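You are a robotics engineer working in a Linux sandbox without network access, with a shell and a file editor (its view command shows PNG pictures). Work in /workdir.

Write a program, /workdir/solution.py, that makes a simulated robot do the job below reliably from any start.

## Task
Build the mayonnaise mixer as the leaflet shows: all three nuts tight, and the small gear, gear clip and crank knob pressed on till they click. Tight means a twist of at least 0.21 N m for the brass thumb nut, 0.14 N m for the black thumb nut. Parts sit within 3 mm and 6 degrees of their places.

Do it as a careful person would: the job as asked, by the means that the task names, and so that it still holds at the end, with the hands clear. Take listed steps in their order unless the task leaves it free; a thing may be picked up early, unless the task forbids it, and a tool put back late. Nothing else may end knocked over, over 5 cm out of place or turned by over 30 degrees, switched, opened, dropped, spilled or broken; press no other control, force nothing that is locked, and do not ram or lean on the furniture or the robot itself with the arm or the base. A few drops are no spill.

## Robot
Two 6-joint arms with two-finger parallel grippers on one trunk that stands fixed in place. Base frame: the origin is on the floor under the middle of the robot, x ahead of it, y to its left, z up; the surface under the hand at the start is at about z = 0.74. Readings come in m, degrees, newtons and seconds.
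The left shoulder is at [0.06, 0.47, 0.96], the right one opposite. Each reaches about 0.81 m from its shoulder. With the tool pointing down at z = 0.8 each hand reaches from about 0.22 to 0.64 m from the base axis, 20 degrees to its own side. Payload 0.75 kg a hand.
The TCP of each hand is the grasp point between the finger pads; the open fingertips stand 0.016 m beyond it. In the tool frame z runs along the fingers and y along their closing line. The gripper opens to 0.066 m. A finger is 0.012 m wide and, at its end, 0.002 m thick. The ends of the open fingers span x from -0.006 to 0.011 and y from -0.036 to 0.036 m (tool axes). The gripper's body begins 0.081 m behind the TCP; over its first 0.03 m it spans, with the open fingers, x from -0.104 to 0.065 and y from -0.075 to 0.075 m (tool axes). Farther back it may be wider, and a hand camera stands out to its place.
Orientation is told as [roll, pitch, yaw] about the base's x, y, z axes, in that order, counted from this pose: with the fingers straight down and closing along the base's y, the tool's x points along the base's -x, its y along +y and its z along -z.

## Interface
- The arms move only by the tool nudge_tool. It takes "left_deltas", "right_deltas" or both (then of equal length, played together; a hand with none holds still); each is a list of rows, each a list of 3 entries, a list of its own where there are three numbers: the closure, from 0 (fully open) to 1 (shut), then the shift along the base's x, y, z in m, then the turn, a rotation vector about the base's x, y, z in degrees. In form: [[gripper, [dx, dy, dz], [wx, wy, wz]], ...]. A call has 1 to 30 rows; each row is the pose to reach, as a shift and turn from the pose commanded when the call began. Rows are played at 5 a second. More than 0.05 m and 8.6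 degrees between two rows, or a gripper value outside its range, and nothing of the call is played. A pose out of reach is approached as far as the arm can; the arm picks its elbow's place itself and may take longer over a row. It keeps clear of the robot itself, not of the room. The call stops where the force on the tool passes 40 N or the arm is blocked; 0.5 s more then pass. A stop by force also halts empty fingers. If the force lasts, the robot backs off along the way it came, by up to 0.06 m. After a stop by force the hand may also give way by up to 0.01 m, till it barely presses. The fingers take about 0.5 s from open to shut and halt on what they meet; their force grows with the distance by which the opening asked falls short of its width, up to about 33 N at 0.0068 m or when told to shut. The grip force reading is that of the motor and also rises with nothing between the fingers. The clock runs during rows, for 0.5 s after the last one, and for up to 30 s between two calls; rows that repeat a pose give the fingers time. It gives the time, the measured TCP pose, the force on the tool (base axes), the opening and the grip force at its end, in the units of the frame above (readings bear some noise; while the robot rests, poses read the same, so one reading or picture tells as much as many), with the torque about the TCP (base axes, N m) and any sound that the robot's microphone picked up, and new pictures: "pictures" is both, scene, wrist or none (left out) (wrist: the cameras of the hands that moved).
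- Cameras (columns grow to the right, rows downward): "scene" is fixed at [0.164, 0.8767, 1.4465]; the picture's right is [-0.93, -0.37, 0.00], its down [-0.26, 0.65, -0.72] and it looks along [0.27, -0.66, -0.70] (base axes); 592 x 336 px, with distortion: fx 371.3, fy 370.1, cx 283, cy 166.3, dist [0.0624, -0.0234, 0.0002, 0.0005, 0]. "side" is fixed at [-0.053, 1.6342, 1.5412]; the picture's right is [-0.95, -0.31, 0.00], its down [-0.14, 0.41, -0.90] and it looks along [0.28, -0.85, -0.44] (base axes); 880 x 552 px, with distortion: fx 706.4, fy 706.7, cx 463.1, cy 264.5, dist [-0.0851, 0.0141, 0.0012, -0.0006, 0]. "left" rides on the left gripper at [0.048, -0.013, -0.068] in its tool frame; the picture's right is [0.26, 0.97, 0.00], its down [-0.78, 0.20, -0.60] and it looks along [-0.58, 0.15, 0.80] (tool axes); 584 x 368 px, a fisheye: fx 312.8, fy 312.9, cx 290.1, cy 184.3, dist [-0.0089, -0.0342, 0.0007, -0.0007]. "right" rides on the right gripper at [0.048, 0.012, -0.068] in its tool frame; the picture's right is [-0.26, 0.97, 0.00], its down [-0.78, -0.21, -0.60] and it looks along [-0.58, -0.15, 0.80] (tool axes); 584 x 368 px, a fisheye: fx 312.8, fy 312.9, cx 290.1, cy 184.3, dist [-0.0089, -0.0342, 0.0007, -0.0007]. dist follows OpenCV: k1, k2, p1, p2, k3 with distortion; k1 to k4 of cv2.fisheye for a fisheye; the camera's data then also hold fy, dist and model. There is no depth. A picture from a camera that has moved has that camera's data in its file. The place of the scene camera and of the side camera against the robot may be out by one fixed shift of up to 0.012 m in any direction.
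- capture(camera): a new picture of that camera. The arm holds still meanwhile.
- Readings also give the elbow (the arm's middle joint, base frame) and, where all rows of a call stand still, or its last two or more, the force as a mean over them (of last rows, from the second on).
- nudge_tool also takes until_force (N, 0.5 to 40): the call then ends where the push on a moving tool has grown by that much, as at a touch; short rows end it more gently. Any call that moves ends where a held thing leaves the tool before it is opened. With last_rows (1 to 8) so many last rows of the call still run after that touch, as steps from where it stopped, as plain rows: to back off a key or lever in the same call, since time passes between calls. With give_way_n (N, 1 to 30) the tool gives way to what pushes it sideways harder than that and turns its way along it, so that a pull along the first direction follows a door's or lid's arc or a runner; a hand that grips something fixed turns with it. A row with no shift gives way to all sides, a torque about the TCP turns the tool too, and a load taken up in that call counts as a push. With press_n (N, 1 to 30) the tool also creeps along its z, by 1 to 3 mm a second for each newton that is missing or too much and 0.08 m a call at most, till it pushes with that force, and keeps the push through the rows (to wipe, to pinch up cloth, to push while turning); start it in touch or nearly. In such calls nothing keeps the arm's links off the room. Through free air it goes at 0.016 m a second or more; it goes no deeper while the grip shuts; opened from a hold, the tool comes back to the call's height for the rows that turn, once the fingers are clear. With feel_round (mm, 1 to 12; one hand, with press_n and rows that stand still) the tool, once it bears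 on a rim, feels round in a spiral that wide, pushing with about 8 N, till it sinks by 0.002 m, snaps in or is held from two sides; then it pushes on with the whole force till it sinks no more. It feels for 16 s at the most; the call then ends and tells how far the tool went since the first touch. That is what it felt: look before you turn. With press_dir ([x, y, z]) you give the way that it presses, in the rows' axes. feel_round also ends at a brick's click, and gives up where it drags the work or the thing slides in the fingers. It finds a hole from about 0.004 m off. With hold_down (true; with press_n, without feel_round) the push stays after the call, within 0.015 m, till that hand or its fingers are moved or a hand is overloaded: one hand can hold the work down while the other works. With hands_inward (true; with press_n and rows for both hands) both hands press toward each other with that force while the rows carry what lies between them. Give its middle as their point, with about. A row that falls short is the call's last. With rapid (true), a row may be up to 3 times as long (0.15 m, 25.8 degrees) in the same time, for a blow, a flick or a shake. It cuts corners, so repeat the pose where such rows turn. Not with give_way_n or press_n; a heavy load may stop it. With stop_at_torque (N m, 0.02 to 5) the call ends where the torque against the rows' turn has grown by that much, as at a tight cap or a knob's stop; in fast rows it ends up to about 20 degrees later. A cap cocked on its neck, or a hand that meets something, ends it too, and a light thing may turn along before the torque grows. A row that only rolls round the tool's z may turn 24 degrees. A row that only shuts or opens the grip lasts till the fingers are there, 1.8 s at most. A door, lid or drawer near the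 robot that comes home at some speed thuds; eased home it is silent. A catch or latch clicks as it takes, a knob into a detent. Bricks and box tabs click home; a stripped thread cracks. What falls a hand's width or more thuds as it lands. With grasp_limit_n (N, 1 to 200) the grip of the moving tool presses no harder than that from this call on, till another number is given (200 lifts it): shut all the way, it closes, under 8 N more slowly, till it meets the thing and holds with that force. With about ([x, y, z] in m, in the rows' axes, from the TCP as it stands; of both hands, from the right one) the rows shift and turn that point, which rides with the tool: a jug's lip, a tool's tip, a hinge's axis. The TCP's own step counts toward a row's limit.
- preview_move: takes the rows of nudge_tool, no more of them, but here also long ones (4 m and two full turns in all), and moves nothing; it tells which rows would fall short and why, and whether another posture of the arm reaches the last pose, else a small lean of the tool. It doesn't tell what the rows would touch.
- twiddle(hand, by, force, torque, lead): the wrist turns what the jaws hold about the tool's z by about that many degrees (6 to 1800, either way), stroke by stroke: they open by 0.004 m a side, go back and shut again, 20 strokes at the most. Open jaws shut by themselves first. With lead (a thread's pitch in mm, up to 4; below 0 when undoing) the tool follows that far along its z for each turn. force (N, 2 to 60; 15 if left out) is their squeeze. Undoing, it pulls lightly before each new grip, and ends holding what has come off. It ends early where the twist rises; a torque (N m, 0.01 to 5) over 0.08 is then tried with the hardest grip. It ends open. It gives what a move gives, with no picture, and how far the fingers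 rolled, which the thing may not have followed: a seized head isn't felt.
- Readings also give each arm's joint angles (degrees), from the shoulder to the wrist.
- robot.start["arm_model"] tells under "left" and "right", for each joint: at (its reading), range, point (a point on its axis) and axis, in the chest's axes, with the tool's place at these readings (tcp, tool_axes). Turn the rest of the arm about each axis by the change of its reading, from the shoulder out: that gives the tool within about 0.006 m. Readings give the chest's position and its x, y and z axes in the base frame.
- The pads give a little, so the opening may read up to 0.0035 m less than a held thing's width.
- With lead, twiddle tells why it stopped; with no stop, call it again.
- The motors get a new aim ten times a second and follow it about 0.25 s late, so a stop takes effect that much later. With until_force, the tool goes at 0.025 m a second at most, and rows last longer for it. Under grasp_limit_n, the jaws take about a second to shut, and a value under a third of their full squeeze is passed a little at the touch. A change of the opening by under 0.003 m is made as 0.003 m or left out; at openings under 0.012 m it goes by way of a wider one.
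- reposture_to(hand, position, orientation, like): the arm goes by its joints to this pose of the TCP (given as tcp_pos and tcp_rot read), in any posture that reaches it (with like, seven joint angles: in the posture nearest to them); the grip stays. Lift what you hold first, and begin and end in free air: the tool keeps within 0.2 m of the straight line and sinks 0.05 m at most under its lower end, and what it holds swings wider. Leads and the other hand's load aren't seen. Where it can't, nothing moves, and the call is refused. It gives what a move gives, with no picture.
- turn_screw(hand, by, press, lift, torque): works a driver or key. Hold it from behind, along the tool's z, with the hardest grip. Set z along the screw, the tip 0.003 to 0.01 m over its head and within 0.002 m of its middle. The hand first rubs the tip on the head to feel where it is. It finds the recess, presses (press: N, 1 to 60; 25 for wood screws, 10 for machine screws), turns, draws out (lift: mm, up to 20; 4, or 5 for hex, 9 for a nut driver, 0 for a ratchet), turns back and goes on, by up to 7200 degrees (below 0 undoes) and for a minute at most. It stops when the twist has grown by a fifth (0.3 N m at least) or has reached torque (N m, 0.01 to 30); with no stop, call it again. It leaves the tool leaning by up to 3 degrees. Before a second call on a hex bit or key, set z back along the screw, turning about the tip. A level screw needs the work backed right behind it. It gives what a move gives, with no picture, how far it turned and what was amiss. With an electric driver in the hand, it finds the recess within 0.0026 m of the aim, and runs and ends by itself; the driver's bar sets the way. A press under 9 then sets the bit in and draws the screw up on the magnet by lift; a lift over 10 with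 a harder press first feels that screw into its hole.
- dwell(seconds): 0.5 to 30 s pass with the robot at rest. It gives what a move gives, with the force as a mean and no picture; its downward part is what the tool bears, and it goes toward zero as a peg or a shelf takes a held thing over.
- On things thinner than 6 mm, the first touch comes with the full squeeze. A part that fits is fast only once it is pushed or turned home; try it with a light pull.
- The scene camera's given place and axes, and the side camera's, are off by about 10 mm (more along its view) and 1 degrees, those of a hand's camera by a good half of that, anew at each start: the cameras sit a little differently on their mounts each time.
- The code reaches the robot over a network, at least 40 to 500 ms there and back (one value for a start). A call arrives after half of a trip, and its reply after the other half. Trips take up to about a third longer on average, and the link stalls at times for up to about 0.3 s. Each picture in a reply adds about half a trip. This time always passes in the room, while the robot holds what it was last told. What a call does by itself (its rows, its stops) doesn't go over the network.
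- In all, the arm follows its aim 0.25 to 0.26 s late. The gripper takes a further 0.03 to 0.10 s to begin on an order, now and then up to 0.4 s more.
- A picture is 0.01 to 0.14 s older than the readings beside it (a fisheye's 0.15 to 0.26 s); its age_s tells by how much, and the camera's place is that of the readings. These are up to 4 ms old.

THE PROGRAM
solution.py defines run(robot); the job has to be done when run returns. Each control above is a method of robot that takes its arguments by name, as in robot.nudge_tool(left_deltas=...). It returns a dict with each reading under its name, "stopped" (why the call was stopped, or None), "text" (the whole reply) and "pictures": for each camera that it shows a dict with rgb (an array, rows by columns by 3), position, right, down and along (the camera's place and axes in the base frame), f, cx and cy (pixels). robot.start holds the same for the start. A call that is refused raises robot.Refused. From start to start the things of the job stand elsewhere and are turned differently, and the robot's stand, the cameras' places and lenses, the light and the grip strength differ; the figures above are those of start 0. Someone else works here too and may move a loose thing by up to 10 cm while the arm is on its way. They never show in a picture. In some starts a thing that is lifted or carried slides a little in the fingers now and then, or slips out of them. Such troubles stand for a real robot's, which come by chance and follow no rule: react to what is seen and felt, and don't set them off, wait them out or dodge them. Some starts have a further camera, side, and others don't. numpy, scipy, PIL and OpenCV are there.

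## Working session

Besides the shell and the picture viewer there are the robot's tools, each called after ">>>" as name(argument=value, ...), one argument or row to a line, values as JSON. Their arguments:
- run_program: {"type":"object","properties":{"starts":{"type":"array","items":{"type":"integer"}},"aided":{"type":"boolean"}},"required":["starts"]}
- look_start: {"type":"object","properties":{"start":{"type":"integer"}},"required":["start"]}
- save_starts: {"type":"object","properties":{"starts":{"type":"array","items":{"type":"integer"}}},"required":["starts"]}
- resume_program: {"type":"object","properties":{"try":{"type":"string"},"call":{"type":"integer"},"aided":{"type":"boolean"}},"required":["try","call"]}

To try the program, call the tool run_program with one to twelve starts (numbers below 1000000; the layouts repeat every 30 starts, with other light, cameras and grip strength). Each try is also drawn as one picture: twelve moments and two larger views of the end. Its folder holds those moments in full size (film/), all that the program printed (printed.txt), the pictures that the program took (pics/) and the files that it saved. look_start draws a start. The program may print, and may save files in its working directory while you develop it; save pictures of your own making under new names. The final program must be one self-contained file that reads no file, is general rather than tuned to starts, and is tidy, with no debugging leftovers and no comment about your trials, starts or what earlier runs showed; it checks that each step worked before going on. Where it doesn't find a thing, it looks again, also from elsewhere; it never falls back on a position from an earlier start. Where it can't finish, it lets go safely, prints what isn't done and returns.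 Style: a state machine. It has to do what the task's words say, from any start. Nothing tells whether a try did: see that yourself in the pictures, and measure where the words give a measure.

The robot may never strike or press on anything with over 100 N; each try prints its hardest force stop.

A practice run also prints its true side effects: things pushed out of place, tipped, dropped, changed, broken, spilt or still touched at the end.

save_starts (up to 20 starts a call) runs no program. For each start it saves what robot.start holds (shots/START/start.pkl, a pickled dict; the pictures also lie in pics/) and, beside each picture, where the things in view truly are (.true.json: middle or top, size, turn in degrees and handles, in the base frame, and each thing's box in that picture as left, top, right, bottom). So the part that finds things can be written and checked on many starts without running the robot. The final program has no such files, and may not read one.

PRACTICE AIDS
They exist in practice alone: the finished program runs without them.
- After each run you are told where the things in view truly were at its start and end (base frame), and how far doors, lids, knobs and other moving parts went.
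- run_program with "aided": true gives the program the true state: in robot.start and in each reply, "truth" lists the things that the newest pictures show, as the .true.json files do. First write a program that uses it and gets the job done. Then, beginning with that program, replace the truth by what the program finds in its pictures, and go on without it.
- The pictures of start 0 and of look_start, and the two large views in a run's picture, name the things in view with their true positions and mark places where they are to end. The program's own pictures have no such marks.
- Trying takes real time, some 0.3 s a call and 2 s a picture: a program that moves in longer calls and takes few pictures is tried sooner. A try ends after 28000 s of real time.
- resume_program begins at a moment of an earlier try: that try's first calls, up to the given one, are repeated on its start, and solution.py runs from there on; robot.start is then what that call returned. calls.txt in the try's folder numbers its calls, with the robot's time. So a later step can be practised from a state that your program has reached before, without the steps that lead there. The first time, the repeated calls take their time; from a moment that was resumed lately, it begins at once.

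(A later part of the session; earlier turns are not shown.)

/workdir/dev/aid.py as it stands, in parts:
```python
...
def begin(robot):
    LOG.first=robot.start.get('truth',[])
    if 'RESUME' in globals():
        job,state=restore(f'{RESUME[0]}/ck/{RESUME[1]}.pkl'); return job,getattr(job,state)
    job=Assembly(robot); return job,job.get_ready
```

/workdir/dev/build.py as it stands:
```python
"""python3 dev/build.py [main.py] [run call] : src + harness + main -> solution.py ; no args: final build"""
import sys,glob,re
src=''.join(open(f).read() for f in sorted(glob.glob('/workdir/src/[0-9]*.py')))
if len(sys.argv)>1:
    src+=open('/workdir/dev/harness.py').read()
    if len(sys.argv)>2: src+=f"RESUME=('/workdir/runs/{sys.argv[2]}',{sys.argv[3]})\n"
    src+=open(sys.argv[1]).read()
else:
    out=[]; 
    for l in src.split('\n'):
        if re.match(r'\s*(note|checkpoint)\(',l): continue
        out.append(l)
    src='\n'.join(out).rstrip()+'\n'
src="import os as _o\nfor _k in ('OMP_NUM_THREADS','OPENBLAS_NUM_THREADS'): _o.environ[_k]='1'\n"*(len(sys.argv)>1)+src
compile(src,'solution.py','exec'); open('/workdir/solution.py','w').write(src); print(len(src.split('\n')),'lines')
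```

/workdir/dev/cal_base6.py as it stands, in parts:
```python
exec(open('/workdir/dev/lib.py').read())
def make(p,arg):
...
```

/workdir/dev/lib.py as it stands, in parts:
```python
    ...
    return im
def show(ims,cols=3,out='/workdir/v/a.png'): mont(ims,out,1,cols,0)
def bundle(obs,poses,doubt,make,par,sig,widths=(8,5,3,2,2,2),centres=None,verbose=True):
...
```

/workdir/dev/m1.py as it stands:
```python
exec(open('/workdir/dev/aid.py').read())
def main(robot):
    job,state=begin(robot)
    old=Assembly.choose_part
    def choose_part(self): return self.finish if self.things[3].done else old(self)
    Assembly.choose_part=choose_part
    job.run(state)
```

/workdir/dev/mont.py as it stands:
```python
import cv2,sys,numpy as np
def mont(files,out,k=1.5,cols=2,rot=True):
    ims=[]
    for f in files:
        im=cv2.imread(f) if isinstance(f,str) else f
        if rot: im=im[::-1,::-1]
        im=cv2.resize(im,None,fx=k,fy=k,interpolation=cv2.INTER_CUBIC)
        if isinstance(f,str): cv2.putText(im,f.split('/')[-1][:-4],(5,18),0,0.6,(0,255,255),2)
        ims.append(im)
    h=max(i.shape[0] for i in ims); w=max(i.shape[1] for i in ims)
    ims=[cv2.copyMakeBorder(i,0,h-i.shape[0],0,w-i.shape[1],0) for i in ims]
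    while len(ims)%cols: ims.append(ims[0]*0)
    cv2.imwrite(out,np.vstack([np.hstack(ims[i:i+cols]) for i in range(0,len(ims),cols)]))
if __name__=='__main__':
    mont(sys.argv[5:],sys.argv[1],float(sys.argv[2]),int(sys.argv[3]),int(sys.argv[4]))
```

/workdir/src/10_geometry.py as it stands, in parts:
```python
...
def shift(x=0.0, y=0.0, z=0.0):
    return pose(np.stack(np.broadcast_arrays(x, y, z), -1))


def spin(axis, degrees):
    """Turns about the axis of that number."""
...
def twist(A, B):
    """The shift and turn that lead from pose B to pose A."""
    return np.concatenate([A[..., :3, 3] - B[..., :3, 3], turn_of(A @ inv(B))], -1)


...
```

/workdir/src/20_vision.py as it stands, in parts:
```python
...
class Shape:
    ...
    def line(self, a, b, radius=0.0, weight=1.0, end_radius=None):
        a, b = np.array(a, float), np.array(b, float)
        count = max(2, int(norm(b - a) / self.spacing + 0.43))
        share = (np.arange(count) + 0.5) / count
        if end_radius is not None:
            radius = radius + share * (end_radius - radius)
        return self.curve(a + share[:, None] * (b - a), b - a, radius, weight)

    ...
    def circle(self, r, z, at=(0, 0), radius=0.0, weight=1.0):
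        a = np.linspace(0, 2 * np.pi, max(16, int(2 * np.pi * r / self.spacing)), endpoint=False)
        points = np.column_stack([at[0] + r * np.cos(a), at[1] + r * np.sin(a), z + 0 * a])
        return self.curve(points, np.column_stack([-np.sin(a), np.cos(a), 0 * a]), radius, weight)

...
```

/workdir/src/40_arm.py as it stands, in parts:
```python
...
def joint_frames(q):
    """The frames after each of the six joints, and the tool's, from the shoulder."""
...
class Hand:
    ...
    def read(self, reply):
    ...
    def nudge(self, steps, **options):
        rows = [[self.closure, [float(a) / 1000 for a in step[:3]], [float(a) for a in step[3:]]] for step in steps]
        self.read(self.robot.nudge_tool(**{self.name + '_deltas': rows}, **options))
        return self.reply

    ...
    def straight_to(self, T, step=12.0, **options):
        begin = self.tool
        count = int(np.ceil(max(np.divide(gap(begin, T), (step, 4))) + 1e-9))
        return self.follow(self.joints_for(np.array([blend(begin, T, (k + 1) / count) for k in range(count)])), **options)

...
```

```bash
cd /workdir && ls src dev && python3 dev/build.py dev/m1.py
```

```text
dev:
aid.py
an_lag.py
an_lag2.py
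armdata.pkl
base0.py
base_par.pkl
build.py
cal_base.py
cal_base2.py
cal_base3.py
cal_base4.py
cal_base5.py
cal_base6.py
cal_finger.py
cal_parts.py
closeups.py
harness.py
lib.py
m1.py
m_close.py
mont.py
old_arm.py
parts.pkl
src_old
t.py

src:
10_geometry.py
20_vision.py
30_shapes.py
35_parts.py
40_arm.py
50_planning.py
60_calibration.py
65_finding.py
70_handling.py
80_assembly.py
1384 lines
```

>>> run_program(
  starts=[20,3,28],
  aided=true,
)

```text
start 20: the program ran to its end; ended at 316 s after 103 calls; force stops 0; side effects: none; picture: runs/009_start20/film.png
truly, at the start (base frame, m): mixer jar middle [0.475, 0.038, 0.789], turned -90.0 degrees; beater middle [0.31, 0.022, 0.808], turned 179.0 degrees; splash collar middle [0.475, 0.183, 0.759], turned -90.0 degrees; gear deck middle [0.455, -0.402, 0.785], turned -90.0 degrees; middle gear middle [0.672, -0.423, 0.745], turned 30.0 degrees; large gear middle [0.299, -0.342, 0.763], turned -90.0 degrees; oil dripper middle [0.455, 0.28, 0.766], turned -88.0 degrees; drip needle middle [0.335, 0.116, 0.758], turned -1.0 degrees; lemon dripper middle [0.345, 0.236, 0.778], turned 47.0 degrees; drip needle middle [0.392, 0.146, 0.758], turned 170.0 degrees; brass thumb nut middle [0.274, -0.459, 0.759], turned -130.0 degrees; brass thumb nut middle [0.281, -0.539, 0.759], turned 130.0 degrees; small gear middle [0.495, -0.324, 0.762], turned -90.0 degrees; gear clip middle [0.311, -0.198, 0.759], turned 35.0 degrees; black thumb nut middle [0.294, -0.134, 0.759], turned -92.0 degrees; crank knob middle [0.29, -0.087, 0.781], turned -90.0 degrees
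truly, at the end (base frame, m): mixer jar middle [0.416, -0.15, 0.807], turned -137.0 degrees; beater middle [0.415, -0.151, 0.831], turned 176.0 degrees; splash collar middle [0.416, -0.151, 0.845], turned -59.0 degrees; gear deck middle [0.45, -0.151, 0.881], turned -90.0 degrees; middle gear middle [0.672, -0.423, 0.745], turned 30.0 degrees; large gear middle [0.299, -0.342, 0.763], turned -90.0 degrees; oil dripper middle [0.455, 0.28, 0.766], turned -88.0 degrees; drip needle middle [0.335, 0.117, 0.758], turned -1.0 degrees; lemon dripper middle [0.345, 0.236, 0.778], turned 47.0 degrees; drip needle middle [0.392, 0.146, 0.758], turned 170.0 degrees; brass thumb nut middle [0.274, -0.459, 0.759], turned -130.0 degrees; brass thumb nut middle [0.281, -0.539, 0.759], turned 130.0 degrees; small gear middle [0.495, -0.324, 0.762], turned -90.0 degrees; gear clip middle [0.311, -0.198, 0.759], turned 35.0 degrees; black thumb nut middle [0.294, -0.134, 0.759], turned -92.0 degrees; crank knob middle [0.29, -0.087, 0.781], turned -90.0 degrees

start 3: the program ran to its end; ended at 351 s after 117 calls; force stops 0; side effects: none; picture: runs/009_start3/film.png
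truly, at the start (base frame, m): mixer jar middle [0.495, 0.182, 0.789], turned -6.0 degrees; beater middle [0.343, 0.159, 0.808], turned 159.0 degrees; splash collar middle [0.587, 0.34, 0.755], turned -80.0 degrees; gear deck middle [0.505, -0.302, 0.785], turned -90.0 degrees; middle gear middle [0.668, -0.434, 0.745], turned 31.0 degrees; large gear middle [0.349, -0.242, 0.763], turned -90.0 degrees; oil dripper middle [0.413, 0.408, 0.754], turned 10.0 degrees; drip needle middle [0.297, 0.279, 0.755], turned -116.0 degrees; lemon dripper middle [0.343, 0.365, 0.766], turned 131.0 degrees; drip needle middle [0.501, 0.392, 0.746], turned 41.0 degrees; brass thumb nut middle [0.299, -0.38, 0.759], turned -149.0 degrees; brass thumb nut middle [0.313, -0.163, 0.759], turned 83.0 degrees; small gear middle [0.545, -0.224, 0.762], turned -90.0 degrees; gear clip middle [0.356, -0.139, 0.759], turned 43.0 degrees; black thumb nut middle [0.34, -0.052, 0.759], turned -90.0 degrees; crank knob middle [0.376, 0.081, 0.762], turned -178.0 degrees
truly, at the end (base frame, m): mixer jar middle [0.464, -0.054, 0.807], turned -68.0 degrees; beater middle [0.479, -0.073, 0.842], turned 101.0 degrees; splash collar middle [0.464, -0.055, 0.845], turned -144.0 degrees; gear deck middle [0.486, -0.056, 0.89], turned -99.0 degrees; middle gear middle [0.668, -0.434, 0.745], turned 31.0 degrees; large gear middle [0.349, -0.242, 0.763], turned -90.0 degrees; oil dripper middle [0.413, 0.408, 0.754], turned 10.0 degrees; drip needle middle [0.296, 0.279, 0.755], turned -116.0 degrees; lemon dripper middle [0.343, 0.365, 0.766], turned 131.0 degrees; drip needle middle [0.501, 0.392, 0.746], turned 41.0 degrees; brass thumb nut middle [0.299, -0.38, 0.759], turned -149.0 degrees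; brass thumb nut middle [0.313, -0.163, 0.759], turned 83.0 degrees; small gear middle [0.545, -0.224, 0.762], turned -90.0 degrees; gear clip middle [0.356, -0.139, 0.759], turned 43.0 degrees; black thumb nut middle [0.34, -0.052, 0.759], turned -90.0 degrees; crank knob middle [0.375, 0.081, 0.762], turned -178.0 degrees

start 28: the program ran to its end; ended at 285 s after 107 calls; force stops 0; side effects: none; picture: runs/009_start28/film.png
truly, at the start (base frame, m): mixer jar middle [0.475, 0.038, 0.789], turned -90.0 degrees; beater middle [0.299, 0.018, 0.808], turned -64.0 degrees; splash collar middle [0.499, 0.188, 0.759], turned -3.0 degrees; gear deck middle [0.455, -0.402, 0.785], turned -90.0 degrees; middle gear middle [0.461, -0.594, 0.745], turned -21.0 degrees; large gear middle [0.299, -0.342, 0.763], turned -90.0 degrees; oil dripper middle [0.313, 0.331, 0.754], turned 165.0 degrees; drip needle middle [0.413, 0.264, 0.753], turned 170.0 degrees; lemon dripper middle [0.472, 0.283, 0.766], turned 79.0 degrees; drip needle middle [0.262, 0.11, 0.758], turned 169.0 degrees; brass thumb nut middle [0.297, -0.563, 0.75], turned 83.0 degrees; brass thumb nut middle [0.297, -0.418, 0.759], turned 157.0 degrees; small gear middle [0.555, -0.564, 0.75], turned 58.0 degrees; gear clip middle [0.29, -0.217, 0.759], turned -90.0 degrees; black thumb nut middle [0.29, -0.152, 0.759], turned -90.0 degrees; crank knob middle [0.29, -0.087, 0.781], turned -90.0 degrees
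truly, at the end (base frame, m): mixer jar middle [0.417, -0.151, 0.807], turned -135.0 degrees; beater middle [0.416, -0.152, 0.831], turned -70.0 degrees; splash collar middle [0.417, -0.152, 0.845], turned -107.0 degrees; gear deck middle [0.449, -0.152, 0.881], turned -90.0 degrees; middle gear middle [0.461, -0.594, 0.745], turned -21.0 degrees; large gear middle [0.299, -0.342, 0.763], turned -90.0 degrees; oil dripper middle [0.313, 0.331, 0.754], turned 165.0 degrees; drip needle middle [0.413, 0.264, 0.753], turned 170.0 degrees; lemon dripper middle [0.472, 0.283, 0.766], turned 79.0 degrees; drip needle middle [0.262, 0.11, 0.758], turned 169.0 degrees; brass thumb nut middle [0.297, -0.563, 0.75], turned 83.0 degrees; brass thumb nut middle [0.297, -0.418, 0.759], turned 157.0 degrees; small gear middle [0.555, -0.564, 0.75], turned 58.0 degrees; gear clip middle [0.29, -0.217, 0.759], turned -90.0 degrees; black thumb nut middle [0.29, -0.152, 0.759], turned -90.0 degrees; crank knob middle [0.29, -0.087, 0.781], turned -90.0 degrees
```

```bash
cd /workdir && sed -n '/STATE survey/,$p' runs/009_start20/log.txt | grep -v STATE | cut -c1-330; echo; sed -n '/STATE survey/,$p' runs/009_start3/log.txt | grep -v STATE | cut -c1-420
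```

```text
[27 102s cpu5] found 0.59 1325 [-0.12  0.43 -2.11] 0.23
[27 102s cpu5] plan right 2.15 lean 20.0 [53.2  0.  62. ] 24
[28 108s cpu5] last look 0.6 539 [ 0.67 -0.02  1.22 -0.03 -0.13 -0.  ]
[31 113s cpu5] at grip [ 0.01 -0.22  0.59 -0.14  0.1   0.01]
[32 114s cpu5] gripped 3.0 4 [-1.71 -0.36  0.83 -0.   -0.33 -0.05] 32.8
[33 116s cpu5] in hand 0.61 412 3.0 [-0.41 -0.21 -0.88 -1.46 -0.32  1.06]
[35 125s cpu5] in hand 0.61 397 2.2 [ 0.28  0.08  0.05  0.66 -2.05  0.06]
[35 125s cpu5] parent 0.46 464 [-0.5  -0.43 -0.24  0.13 -0.03  0.1 ]
[37 128s cpu5] aimed 0.12 [ 0.12 -0.02 10.17  0.19  0.22  0.08]
[38 130s cpu5] lowered 0 [-0.08  1.14  3.04  0.06 -0.32  0.04] None [1.5, 0.1, 5.3] ('TRUE', array([-1.,  2., 56.]), 'foot', array([18., 95.]), 'tilt', 1, 'yaw', -137.0)
[39 147s cpu5] felt [ 1.32  2.56  2.2   0.84 -1.04 -0.22] t: 147.2
left_tcp_pos: [0.2667, 0.4183, 1.1529]
left_tcp_rot: [0.6, -15.9, -14.2]
left_contact_force: [0.3, -0.6, -1.0]
left_mean force: [0.21, -0.02, 0.05]
left_torque: [0.0, 0.02, 0.0]
left_opening: 0.0659
left_grasp_force: 0.0
left_joint angles: [14.8, -34.9, 0.0, 104.4, -0.8, 94.6, 0.5]
left_elbow: [-0.059, 0.501, 1.2401]
right_tcp_pos: [0.3888, -0.1032, 0.8374]
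right_tcp_rot: [0.2, -19.9, 30.
[40 148s cpu5] lowered -2 [ 1.58  2.1   1.83  0.62 -0.33  0.7 ] None [-6.0, -4.8, 5.7] ('TRUE', array([ 0.,  2., 56.]), 'foot', array([18., 94.]), 'tilt', 0, 'yaw', -137.0)
[42 153s cpu5] placed 0.62 [ 1.86  1.1   1.81 -0.12 -0.26 -0.  ] ('TRUE', array([ 0.,  2., 55.]), 'foot', array([18., 93.]), 'tilt', 0, 'yaw', -137.0)
[44 162s cpu7] found 0.65 1113 [-0.27 -0.67 -0.24] 0.31
[44 162s cpu7] plan right 1.98 lean 0.0 [ 0.  0. 70.] 29.6
[45 168s cpu7] last look 0.57 538 [-0.21  0.05  0.81  0.01 -0.36 -0.13]
[52 177s cpu7] at grip [ 0.81 -0.68 -1.77  0.07 -0.14 -0.04]
[53 179s cpu7] gripped 12.6 13.6 [ 1.41 -0.23 -0.57  0.08  0.03 -0.11] 32.9
[54 181s cpu7] in hand 0.54 407 12.6 [ 1.02  0.19 -1.22 -0.29 -0.96 -0.09]
[56 189s cpu8] in hand 0.52 414 12.6 [ 0.42  0.07 -0.44  0.18 -0.21  0.17]
[56 189s cpu8] parent 0.55 299 [-0.3   1.01  0.65 -0.14  0.38 -0.  ]
[62 197s cpu8] aimed 1.32 [ 0.87 -0.99 25.76 -0.81 -0.27  0.36]
[63 199s cpu8] lowered 16 [-0.17 -2.51 15.29 -0.17 -0.01  0.1 ] None [1.2, 3.0, 2.8] ('TRUE', array([ 1.,  0., 89.]), 'foot', array([ 32., 146.]), 'tilt', 1, 'yaw', -180.0)
[64 201s cpu8] lowered -2 [ 1.22 -0.12  5.05  0.02 -0.04  0.1 ] None [0.7, -1.2, 11.7] ('TRUE', array([ 2.,  2., 79.]), 'foot', array([ 21., 137.]), 'tilt', 3, 'yaw', 180.0)
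[65 218s cpu8] felt [ 2.57  1.55  3.59  0.65 -0.18 -0.12] t: 218.2
left_tcp_pos: [0.2666, 0.4183, 1.153]
left_tcp_rot: [0.6, -15.9, -14.1]
left_contact_force: [0.3, -0.1, -0.8]
left_mean force: [0.06, 0.03, -0.02]
left_torque: [0.02, 0.01, 0.0]
left_opening: 0.0659
left_grasp_force: 0.1
left_joint angles: [14.8, -34.9, 0.0, 104.4, -0.8, 94.6, 0.5]
left_elbow: [-0.059, 0.501, 1.2401]
right_tcp_pos: [0.4178, -0.1479, 0.8553]
right_tcp_rot: [0.9, -0.3, 59.6
[67 223s cpu8] placed 0.64 [ 0.99 -0.75  4.05  0.12 -0.27 -3.7 ] ('TRUE', array([ 1.,  1., 79.]), 'foot', array([ 23., 134.]), 'tilt', 0, 'yaw', 176.0)
[70 238s cpu10] found 0.89 741 [ 0.61 -0.56 -0.66] 0.03
[70 238s cpu11] plan left 3.64 lean 36.0 [51.1  0.  10. ] 28.1
[71 241s cpu11] last look 0.95 235 [ 0.15 -0.06  0.38  0.31 -0.37  0.  ]
[73 245s cpu11] at grip [-1.12  0.25 -0.54 -0.11 -0.17  0.04]
[74 246s cpu11] gripped 12.6 14.1 [-0.42  0.16  0.93  0.22  0.22 -0.03] 33.2
[75 248s cpu11] in hand 0.93 226 12.6 [ 0.18  0.62 -0.64 -0.02  0.12 -0.54]
[77 255s cpu11] in hand 0.9 226 12.6 [ 0.13 -0.06 -0.12 -0.14 -0.11 -0.09]
[77 255s cpu11] parent 0.52 151 [ 1.59  1.22  1.81  0.   -0.14 -0.  ]
[83 262s cpu11] aimed 1.86 [-1.04  1.55  8.41  0.38  0.03 -0.02]
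[84 264s cpu11] lowered 1 [-1.21 -0.26  0.77  0.09  0.14 -0.03] None [-4.8, 6.9, 2.4] ('TRUE', array([ 0.,  1., 93.]), 'foot', array([ 86., 101.]), 'tilt', 0, 'yaw', -59.0)
[85 266s cpu11] lowered -2 [-0.67 -0.77  0.64 -0.01  0.07  0.01] None [-9.0, 14.0, 3.2] ('TRUE', array([ 1.,  1., 93.]), 'foot', array([ 86., 101.]), 'tilt', 0, 'yaw', -59.0)
[87 270s cpu11] placed 0.95 [-1.3  -0.67  0.47  0.15  0.15  0.  ] ('TRUE', array([ 1.,  1., 93.]), 'foot', array([ 86., 100.]), 'tilt', 0, 'yaw', -59.0)
[90 284s cpu14] found 0.89 1341 [-35.2   -0.17  -0.97] 0.38
[90 284s cpu14] plan right 1.98 lean 6.0 [26.  0.  5.] 58.2
[91 288s cpu14] last look 0.88 426 [ 0.1  -0.06  0.    0.13 -0.03  0.1 ]
[93 291s cpu14] at grip [-0.33  0.51  0.34  0.03  0.34 -0.28]
[94 293s cpu14] gripped 43.7 44.2 [-0.18  0.71  0.86  0.01  0.24 -0.29] 33.3
[95 295s cpu14] in hand 0.72 352 43.7 [-0.05 -0.19  0.08  0.04 -0.43  0.21]
[97 302s cpu14] in hand 0.75 352 43.7 [ 0.02  0.03 -0.03 -0.05  0.08 -0.03]
[97 302s cpu14] parent 0.0 0 [0. 0. 0. 0. 0. 0.]
[98 303s cpu14] aimed 0.37 [-0.04 -0.37 25.69 -0.16  0.05 -0.14]
[99 305s cpu14] lowered 17 [ 0.7  -0.42 17.21  0.11  0.15 -0.11] None [1.4, 2.3, 2.0] ('TRUE', array([ 35.,   0., 146.]), 'foot', array([125., 168.]), 'tilt', 0, 'yaw', -90.0)
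[100 307s cpu14] lowered -2 [ 0.87  0.02  0.2  -0.14  0.11  0.14] None [5.2, 3.3, 7.6] ('TRUE', array([ 35.,   1., 129.]), 'foot', array([108., 151.]), 'tilt', 0, 'yaw', -90.0)
[102 312s cpu14] placed 0.81 [ 0.72 -0.17  0.49  0.03  0.33  0.04] ('TRUE', array([ 35.,   1., 129.]), 'foot', array([108., 150.]), 'tilt', 0, 'yaw', -90.0)

[28 109s cpu5] found 0.61 1317 [ 1.83 -1.13 -1.11] 0.35
[28 109s cpu6] plan left 2.13 lean 20.0 [53.2  0.  62. ] 24
[29 114s cpu6] last look 0.56 573 [ 0.08  1.85  1.19  0.29 -0.44  0.  ]
[32 118s cpu6] at grip [ 0.15  0.21  1.1  -0.33 -0.5   0.22]
[33 119s cpu6] gripped 2.3 4 [-1.4   0.66  1.08 -0.25 -0.78  0.21] 26.0
[34 121s cpu6] in hand 0.58 470 2.3 [-0.14 -0.03 -1.16  0.01 -0.2  -0.68]
[36 127s cpu6] in hand 0.54 469 2.3 [-0.03  0.04 -0.02 -0.19  0.02  0.22]
[36 127s cpu6] parent 0.34 578 [-0.36  1.27 -0.14  0.16  0.01  0.04]
[40 131s cpu6] aimed 0.35 [ 0.09 -0.34  7.63  0.36 -0.37 -0.05]
[41 132s cpu6] lowered 0 [ 3.52 -0.63  3.31 -0.22 -0.34  0.23] None [1.3, -2.5, 0.9] ('TRUE', array([ 2.,  0., 57.]), 'foot', array([19., 95.]), 'tilt', 0, 'yaw', -64.0)
[42 150s cpu6] felt [ 1.25 -1.45  1.97 -2.49 -1.67  0.39] t: 149.9
left_tcp_pos: [0.4136, -0.0651, 0.8345]
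left_tcp_rot: [0.8, -24.0, -75.7]
left_contact_force: [3.2, -8.2, 7.4]
left_mean force: [-0.98, -1.1, 8.62]
left_torque: [-0.03, -0.07, 0.04]
left_opening: 0.0023
left_grasp_force: 26.9
left_joint angles: [54.1, 52.6, 0.0, 52.5, 9.9, 52.6, -26.0]
left_elbow: [0.2209, 0.248, 1.095]
right_tcp_pos: [0.2507, -0.4128, 1.1557]
right_tcp_rot: [1.1, -13.0, 
[43 151s cpu6] lowered -2 [ 0.63  1.26  1.13  0.07 -0.04  0.51] None [-7.7, 9.5, 6.8] ('TRUE', array([-1.,  1., 56.]), 'foot', array([18., 94.]), 'tilt', 0, 'yaw', -65.0)
[45 155s cpu6] placed 0.5 [ 0.75  0.2   1.49 -0.17 -0.29 -0.  ] ('TRUE', array([-1.,  1., 55.]), 'foot', array([18., 93.]), 'tilt', 0, 'yaw', -65.0)
[47 165s cpu9] found 0.55 1132 [ 1.55  0.27 -1.27] 0.54
[47 165s cpu9] plan left 2.53 lean 28.0 [ 0.  0. 70.] 29.6
[49 174s cpu9] last look 0.54 544 [ 0.11  0.99 -0.3  -0.07  0.1   0.04]
[55 180s cpu9] at grip [ 0.44 -0.18  1.26 -0.19  0.2  -0.24]
[56 181s cpu9] gripped 12.7 13.6 [-0.09  0.3   1.65 -0.33  0.1  -0.19] 25.3
[57 184s cpu9] in hand 0.55 493 12.9 [ 1.56  0.46 -1.93  0.62 -1.67  0.04]
[59 190s cpu9] in hand 0.48 496 12.9 [ 0.43 -0.18 -0.34 -0.29 -0.22 -0.32]
[59 190s cpu9] parent 0.5 346 [ 0.55  0.32  0.9  -0.38 -0.55 -0.  ]
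[65 196s cpu9] aimed 1.82 [ 1.46 -1.09 25.8  -0.49 -0.16  0.21]
[66 197s cpu9] lowered 16 [ 2.2  -2.55 24.52 -0.59 -0.66 -0.01] None [-2.7, 5.9, 6.0] ('TRUE', array([  2.,  -2., 101.]), 'foot', array([ 44., 157.]), 'tilt', 1, 'yaw', 75.0)
[67 214s cpu9] felt [ 5.63 -6.74 23.78 -1.48 -1.22 -1.32] t: 214.4
left_tcp_pos: [0.4691, -0.0559, 0.8726]
left_tcp_rot: [-0.1, -28.9, -46.9]
left_contact_force: [3.8, -5.7, 10.3]
left_mean force: [0.64, -0.29, 9.47]
left_torque: [0.16, 0.07, 0.06]
left_opening: 0.0129
left_grasp_force: 26.0
left_joint angles: [53.0, 52.5, 0.0, 46.7, -3.6, 52.2, 7.5]
left_elbow: [0.225, 0.2511, 1.095]
right_tcp_pos: [0.2503, -0.4129, 1.1562]
right_tcp_rot: [1.2, -13.0, 1
[68 217s cpu9] lowered -2 [ 7.56 -8.48 23.56 -2.48 -1.63  0.44] None [-1.7, 3.7, 18.2] ('TRUE', array([  5.,  -5., 101.]), 'foot', array([ 42., 159.]), 'tilt', 4, 'yaw', 75.0)
[69 234s cpu9] felt [ 7.72 -8.1  23.91 -0.5  -0.07  0.08] t: 233.6
left_tcp_pos: [0.4726, -0.0587, 0.8727]
left_tcp_rot: [-0.3, -27.3, -45.5]
left_contact_force: [-2.1, 2.6, 10.5]
left_mean force: [-0.44, 0.16, 10.39]
left_torque: [-0.1, -0.07, 0.07]
left_opening: 0.0129
left_grasp_force: 25.4
left_joint angles: [53.0, 55.6, 0.0, 40.2, -3.7, 57.1, 8.6]
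left_elbow: [0.229, 0.246, 1.08]
right_tcp_pos: [0.2503, -0.4129, 1.1562]
right_tcp_rot: [1.2, -13.0, 1
[71 238s cpu10] placed 0.2 [ 1.42 -0.89  0.72  0.08 -1.01 -1.23] ('TRUE', array([ 12., -13., 100.]), 'foot', array([ 34., 165.]), 'tilt', 14, 'yaw', 100.0)
[73 246s cpu11] found 0.87 660 [ 2.24 -1.25 -0.5 ] 9.55
[73 246s cpu12] plan left 2.3 lean 20.0 [51.1  0.  10. ] 28.1
[74 250s cpu12] last look 0.84 246 [ 0.07  0.75  1.3  -0.03 -0.32  0.04]
[81 258s cpu12] at grip [-0.19  0.21 -0.85 -0.13 -0.19  0.28]
[82 259s cpu12] gripped 13.7 14.1 [-0.77 -0.39 -0.81  0.03 -0.32  0.17] 26.0
[83 261s cpu12] in hand 0.84 171 13.7 [ 0.2   0.49  0.26  0.36  0.03 -0.01]
[85 268s cpu12] in hand 0.71 172 13.7 [-0.01 -0.06 -0.02 -0.12 -0.32  0.1 ]
[85 268s cpu12] parent 0.4 118 [ 0.8   0.6   0.8  -0.31 -0.05 -0.  ]
[91 274s cpu12] aimed 0.37 [0.37 0.03 8.98 0.09 0.17 0.14]
[92 275s cpu12] lowered 1 [ 1.34 -0.27  1.85  0.01 -0.04  0.14] None [1.2, -1.7, 4.0] ('TRUE', array([ 2.,  1., 93.]), 'foot', array([ 86., 101.]), 'tilt', 0, 'yaw', -142.0)
[93 276s cpu12] lowered -2 [ 1.17 -0.86  2.32 -0.57 -0.42  0.28] None [13.5, -14.2, 0.1] ('TRUE', array([ 2.,  0., 94.]), 'foot', array([ 86., 101.]), 'tilt', 1, 'yaw', -142.0)
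[95 280s cpu12] placed 0.78 [ 0.8  -0.8   1.47  0.03 -0.32  0.  ] ('TRUE', array([ 1.,  0., 93.]), 'foot', array([ 86., 100.]), 'tilt', 0, 'yaw', -142.0)
[98 294s cpu14] found 0.8 1607 [-35.58  -0.36  -1.25] 0.28
[98 294s cpu15] plan right 2.54 lean 0.0 [-16.5 -38.    5. ] 66.0
[99 301s cpu15] last look 0.84 650 [-1.41 -0.79 -0.27 -0.16  0.3   0.07]
[102 304s cpu15] at grip [ 0.2   0.58 -0.31 -0.23 -0.13 -0.23]
[103 306s cpu15] gripped 56.7 57.2 [ 0.1   0.56  0.09 -0.2  -0.16 -0.22] 26.3
[104 308s cpu15] in hand 0.85 536 56.7 [-1.45  0.06 -0.11  0.43 -0.26  1.07]
[106 314s cpu15] in hand 0.81 537 56.7 [ 0.11  0.04 -0.13 -0.1   0.13 -0.01]
[106 314s cpu15] parent 0.72 105 [ 0.65 -0.2   0.94  0.28 -0.01  0.09]
[110 318s cpu15] aimed 0.22 [ 0.2  -0.08 25.48  0.33  0.26  0.03]
[111 319s cpu15] lowered 17 [ 1.44  1.28 22.46  0.32 -0.66  0.06] None [1.4, -0.6, 3.3] ('TRUE', array([ 36.,   3., 151.]), 'foot', array([125., 176.]), 'tilt', 2, 'yaw', -89.0)
[112 325s cpu15] felt [ 0.21 -0.17  3.35 -0.45 -1.   -1.01] t: 325.3
left_tcp_pos: [0.2626, 0.4161, 1.1473]
left_tcp_rot: [-0.7, -15.1, -16.1]
left_contact_force: [1.5, -0.3, 0.8]
left_mean force: [0.95, -1.04, 0.73]
left_torque: [0.01, -0.01, 0.06]
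left_opening: 0.0286
left_grasp_force: 0.0
left_joint angles: [13.5, -35.3, 0.0, 105.7, 1.4, 94.6, -2.4]
left_elbow: [-0.0609, 0.4989, 1.2391]
right_tcp_pos: [0.4511, -0.0965, 0.8774]
right_tcp_rot: [1.6, 1.5, 
[113 326s cpu15] lowered -2 [-0.06  0.27  3.99  0.48  0.3  -0.43] None [-17.3, -13.3, 0.4] ('TRUE', array([ 35.,   0., 134.]), 'foot', array([110., 158.]), 'tilt', 1, 'yaw', -89.0)
[114 344s cpu15] felt [-0.88  0.64  0.61  0.97 -2.1   0.26] t: 344.1
left_tcp_pos: [0.2627, 0.4161, 1.1474]
left_tcp_rot: [-0.7, -15.1, -16.1]
left_contact_force: [0.2, 0.2, 0.2]
left_mean force: [0.04, -0.06, 0.02]
left_torque: [0.0, 0.05, 0.06]
left_opening: 0.0286
left_grasp_force: 0.1
left_joint angles: [13.5, -35.3, 0.0, 105.7, 1.4, 94.6, -2.4]
left_elbow: [-0.0609, 0.4989, 1.2391]
right_tcp_pos: [0.4507, -0.0963, 0.8731]
right_tcp_rot: [0.5, 0.1, 90.
[116 347s cpu15] placed 0.08 [-1.25  0.31 -0.27 -0.03 -1.27  0.88] ('TRUE', array([ 20.,  -4., 142.]), 'foot', array([106., 179.]), 'tilt', 9, 'yaw', -99.0)
```

View /workdir/runs/009_start3/film.png

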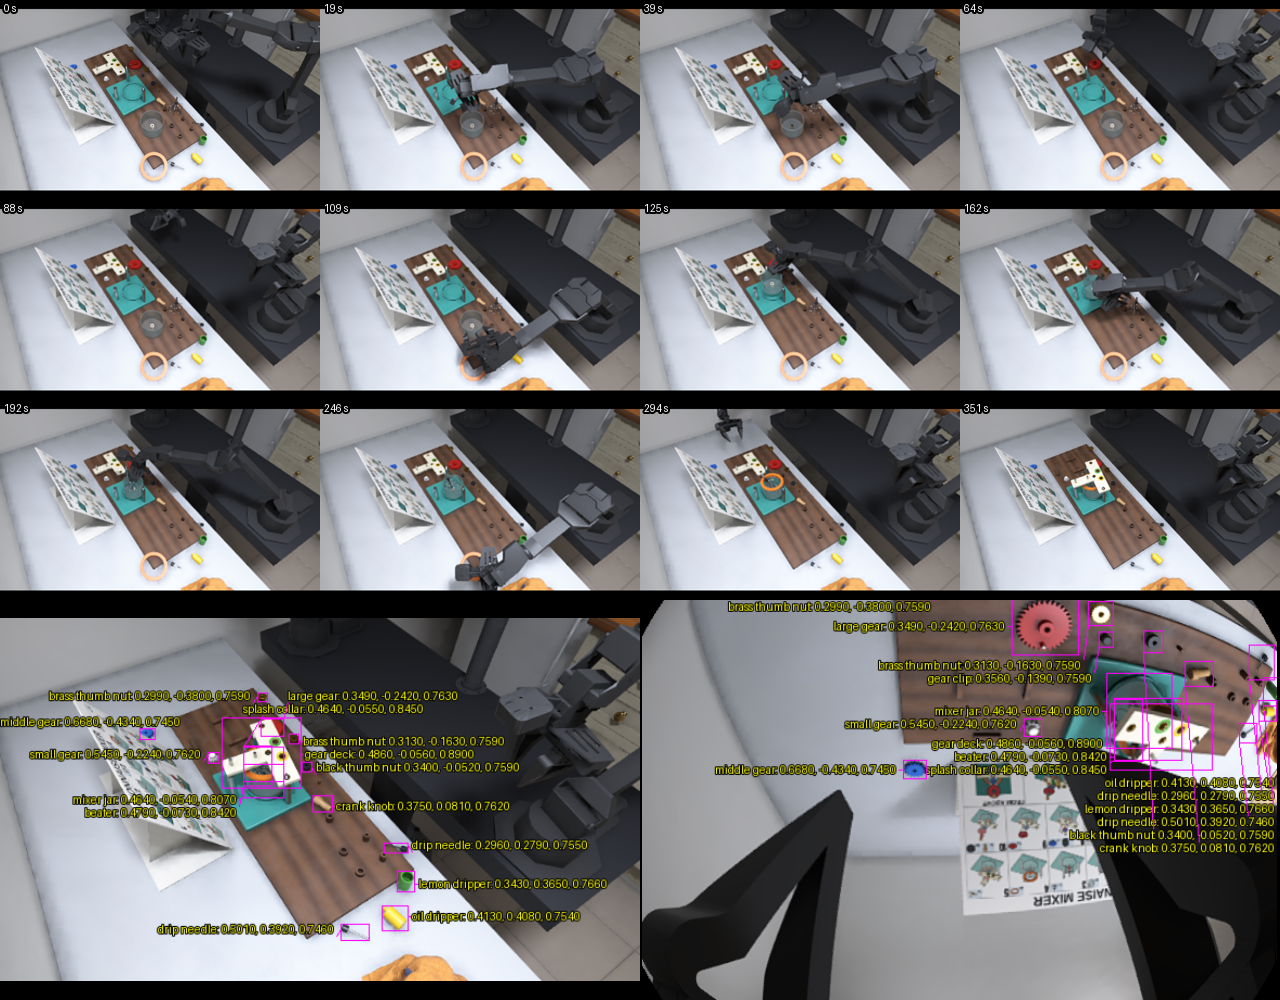

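```bash
cd /workdir && ls runs/009_start3/ck && cat > dev/m_stair.py <<'E'
exec(open('/workdir/dev/aid.py').read())
def main(robot):
    job,state=begin(robot); h=job.hand
    h.straight_to(shift(z=40)@h.tool); rec=[]
    qc=h.reading.copy()
    def cmd(q,rows=1,tag=None):
        nonlocal qc
        A,B=joint_frames(qc)[-1],joint_frames(q)[-1]; h.nudge([twist(B,A)]*rows); qc=q.copy()
        rec.append((tag,qc.copy(),h.reading.copy(),np.delete(h.reply['left_joint angles'],2),h.reply['t'],h.reply['left_contact_force']))
    for j,d in enumerate((.15,.3,.2,.15,.15,.2)):
        for s in [1]*7+[-1]*12+[1]*5: cmd(qc+s*d*np.eye(6)[j],1,j)
    for j in (0,1,2,4):
        for s in (1,-1):
            cmd(qc+s*2*np.eye(6)[j],1,10+j)
            for k in range(3): cmd(qc,1+4*(k==2),10+j)
    _pk.dump(rec,open('rec.pkl','wb'))
E
python3 dev/build.py dev/m_stair.py 009_start3 59
```

```text
0.pkl
104.pkl
106.pkl
114.pkl
116.pkl
25.pkl
28.pkl
34.pkl
36.pkl
43.pkl
45.pkl
47.pkl
57.pkl
59.pkl
69.pkl
71.pkl
73.pkl
83.pkl
85.pkl
93.pkl
95.pkl
98.pkl
1394 lines
```

>>> resume_program(
  try="runs/009_start3",
  call=59,
  aided=true,
)

```text
start 3: the program ran to its end; ended at 364 s after 177 calls; force stops 0; side effects: mixer beater is still touched; picture: runs/010_start3/film.png
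truly, at the start (base frame, m): mixer jar middle [0.495, 0.182, 0.789], turned -6.0 degrees; beater middle [0.343, 0.159, 0.808], turned 159.0 degrees; splash collar middle [0.587, 0.34, 0.755], turned -80.0 degrees; gear deck middle [0.505, -0.302, 0.785], turned -90.0 degrees; middle gear middle [0.668, -0.434, 0.745], turned 31.0 degrees; large gear middle [0.349, -0.242, 0.763], turned -90.0 degrees; oil dripper middle [0.413, 0.408, 0.754], turned 10.0 degrees; drip needle middle [0.297, 0.279, 0.755], turned -116.0 degrees; lemon dripper middle [0.343, 0.365, 0.766], turned 131.0 degrees; drip needle middle [0.501, 0.392, 0.746], turned 41.0 degrees; brass thumb nut middle [0.299, -0.38, 0.759], turned -149.0 degrees; brass thumb nut middle [0.313, -0.163, 0.759], turned 83.0 degrees; small gear middle [0.545, -0.224, 0.762], turned -90.0 degrees; gear clip middle [0.356, -0.139, 0.759], turned 43.0 degrees; black thumb nut middle [0.34, -0.052, 0.759], turned -90.0 degrees; crank knob middle [0.376, 0.081, 0.762], turned -178.0 degrees
truly, at the end (base frame, m): mixer jar middle [0.464, -0.051, 0.807], turned -65.0 degrees; beater middle [0.468, -0.051, 0.903], turned 75.0 degrees; splash collar middle [0.587, 0.34, 0.755], turned -80.0 degrees; gear deck middle [0.505, -0.302, 0.785], turned -90.0 degrees; middle gear middle [0.668, -0.434, 0.745], turned 31.0 degrees; large gear middle [0.349, -0.242, 0.763], turned -90.0 degrees; oil dripper middle [0.413, 0.408, 0.754], turned 10.0 degrees; drip needle middle [0.297, 0.279, 0.755], turned -116.0 degrees; lemon dripper middle [0.343, 0.365, 0.766], turned 131.0 degrees; drip needle middle [0.501, 0.392, 0.746], turned 41.0 degrees; brass thumb nut middle [0.299, -0.38, 0.759], turned -149.0 degrees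; brass thumb nut middle [0.313, -0.163, 0.759], turned 83.0 degrees; small gear middle [0.545, -0.224, 0.762], turned -90.0 degrees; gear clip middle [0.356, -0.139, 0.759], turned 43.0 degrees; black thumb nut middle [0.34, -0.052, 0.759], turned -90.0 degrees; crank knob middle [0.376, 0.081, 0.762], turned -178.0 degrees
```

```bash
cd /workdir && python3 -c "import matplotlib; print(matplotlib.__version__)"; cat > dev/t.py <<'E'
exec(open('/workdir/dev/lib.py').read())
R=pickle.load(open('/workdir/runs/010_start3/rec.pkl','rb'))
qc=np.array([r[1] for r in R]); q=np.array([r[2] for r in R]); print(q[0])
im=np.full((900,1700,3),255,np.uint8)
for j in range(6):
    y0=75+150*j; cv2.line(im,(0,y0),(1700,y0),(200,200,200)); cv2.putText(im,f'j{j+1}',(2,y0-55),0,.6,(0,0,0))
    for dd in(-1,1): cv2.line(im,(0,y0+35*dd),(1700,y0+35*dd),(230,230,230))
    for a,c in((qc,(0,0,255)),(q,(255,0,0))):
        P=np.column_stack([10+np.arange(len(a))*9.5,y0-35*(a[:,j]-qc[0,j])]).astype(np.int32); cv2.polylines(im,[P],False,c,1,cv2.LINE_AA)
        for p in P: cv2.circle(im,tuple(p),2,c,-1)
cv2.imwrite('/workdir/v/a.png',im)
E
python3 dev/t.py
```

```text
[-52.91  52.6   36.19   3.61  65.15  -8.42]Traceback (most recent call last):
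  File "<string>", line 1, in <module>
    import matplotlib; print(matplotlib.__version__)
    ^^^^^^^^^^^^^^^^^
ModuleNotFoundError: No module named 'matplotlib'
```

View /workdir/v/a.png

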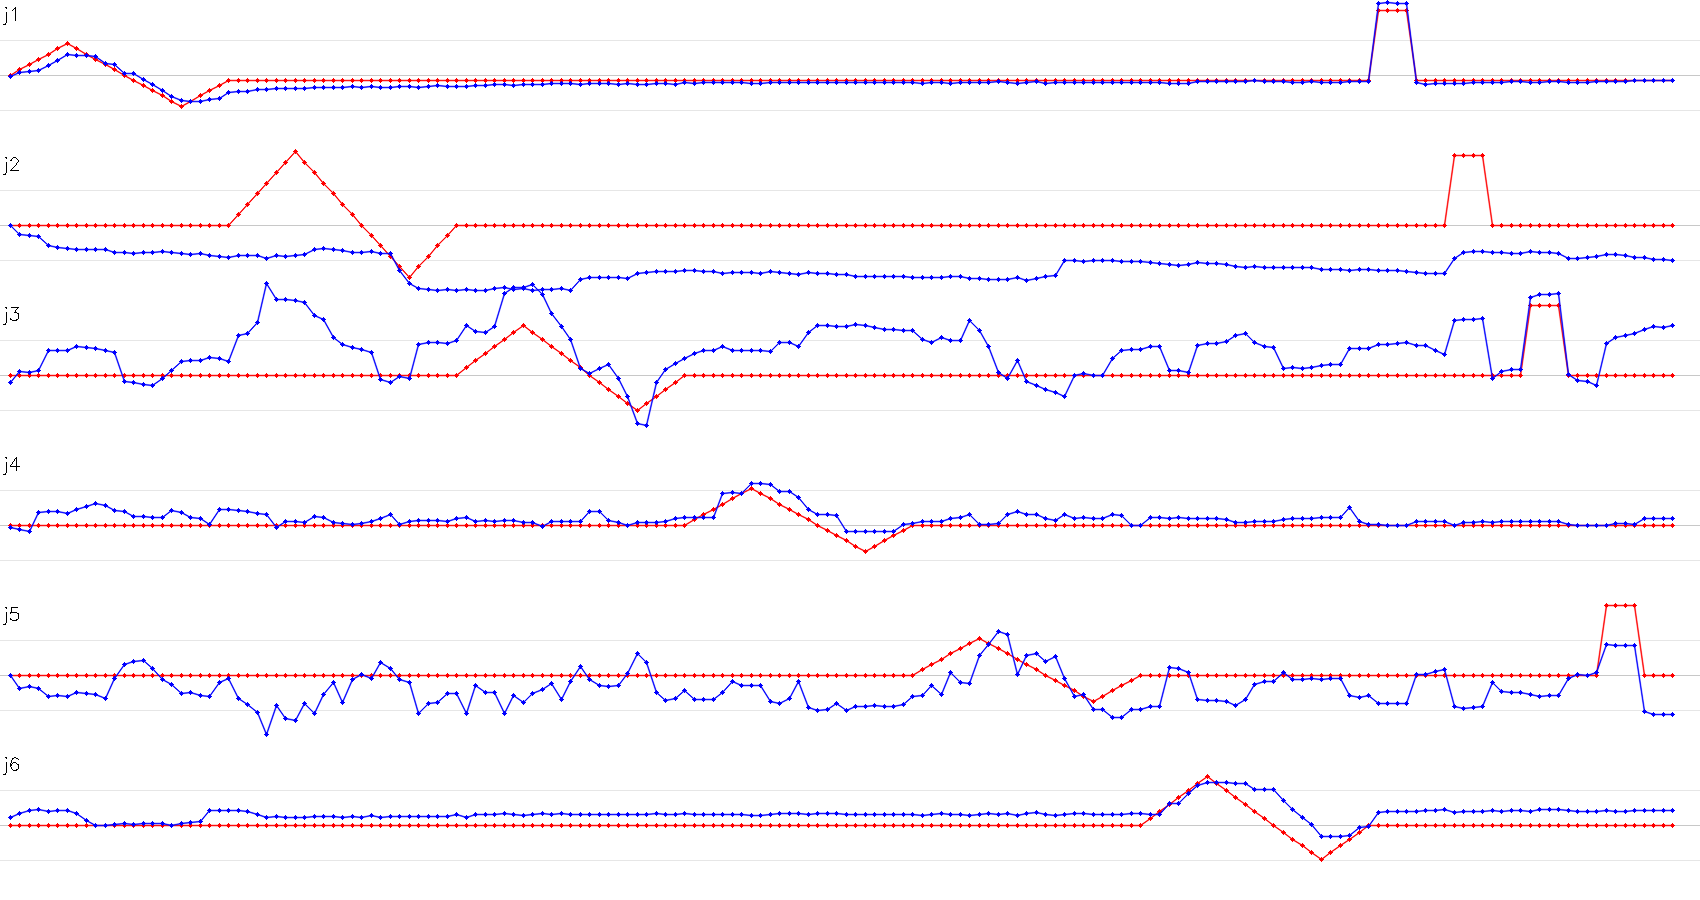

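```bash
cd /workdir && cat >> dev/lib.py <<'E'
def plot(rows,names,scale,out='/workdir/v/a.png',W=1700,H=140):
    """rows: list of lists of series"""
    im=np.full((H*len(rows),W,3),255,np.uint8)
    for j,ser in enumerate(rows):
        y0=H//2+H*j; k=H/4/np.broadcast_to(scale,len(rows))[j]; cv2.line(im,(0,y0),(W,y0),(170,170,170)); cv2.putText(im,f'{names[j]} (grid {H/4/k:g})',(2,y0-H//2+14),0,.5,(0,0,0))
        for dd in(-1,1): cv2.line(im,(0,y0+H//4*dd),(W,y0+H//4*dd),(225,225,225))
        for a,c in zip(ser,((0,0,255),(255,0,0),(0,160,0),(0,160,255))):
            P=np.column_stack([10+np.arange(len(a))*(W-20)/len(a),y0-k*np.asarray(a)]).astype(np.int32); cv2.polylines(im,[P],False,c,1,cv2.LINE_AA)
            for p in P: cv2.circle(im,tuple(map(int,p)),2,c,-1)
    cv2.imwrite(out,im)
E
cat > dev/t.py <<'E'
exec(open('/workdir/dev/lib.py').read())
R=pickle.load(open('/workdir/runs/010_start3/rec.pkl','rb'))
qc=np.array([r[1] for r in R]); q=np.array([r[2] for r in R])
B=spin(2,-q[0,0]); Tc=B@joint_frames(qc)[-1]; T=B@joint_frames(q)[-1]
a,b=twist(Tc,Tc[0]),twist(T,Tc[0]); F=np.array([r[5] for r in R])@B[:3,:3].T
plot([[a[:,j],b[:,j]] for j in range(6)]+[[F[:,0],F[:,1],F[:,2]]],['radial','tang','z','rx','pitch','rz','F'],[3,5,8,.5,.5,.5,5])
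print(np.diff([r[4] for r in R])[:40])
print(np.array([r[3] for r in R])[24:48])
E
python3 dev/t.py
```

```text
[1.2 0.9 0.9 1.  0.9 0.9 1.  0.9 0.9 1.  0.9 1.  0.9 1.  1.  1.1 1.  0.9 0.9 0.9 1.  0.9 0.9 1.  0.9 0.9 1.1 1.  0.9 0.9 1.  0.9 0.9 1.1 0.9 0.9 1.  0.9 0.9 1. ]
[[53.4 51.8 37.5 -4.1 64.4  8.2]
 [53.3 51.8 37.6 -4.1 64.3  8.2]
 [53.3 51.8 37.9 -4.  64.   8.3]
 [53.3 51.8 39.  -4.  63.4  8.4]
 [53.3 51.8 38.6 -3.6 64.3  8.4]
 [53.3 51.8 38.6 -3.8 63.9  8.4]
 [53.3 51.8 38.5 -3.8 63.8  8.4]
 [53.3 51.9 38.5 -3.8 64.3  8.4]
 [53.2 52.  38.1 -3.9 64.   8.4]
 [53.2 52.  38.  -3.9 64.6  8.4]
 [53.2 52.  37.5 -3.8 64.9  8.4]
 [53.2 52.  37.3 -3.7 64.3  8.4]
 [53.2 51.9 37.2 -3.7 65.   8.4]
 [53.2 51.9 37.1 -3.7 65.1  8.4]
 [53.2 51.9 37.  -3.8 65.   8.4]
 [53.2 51.9 36.3 -3.9 65.5  8.4]
 [53.2 51.9 36.2 -4.  65.3  8.4]
 [53.2 51.4 36.4 -3.7 65.   8.4]
 [53.2 51.  36.3 -3.8 64.9  8.4]
 [53.2 50.9 37.3 -3.8 64.   8.4]
 [53.2 50.8 37.3 -3.8 64.3  8.4]
 [53.2 50.8 37.3 -3.8 64.3  8.4]
 [53.2 50.8 37.3 -3.8 64.6  8.4]
 [53.2 50.8 37.4 -3.9 64.6  8.3]]
```

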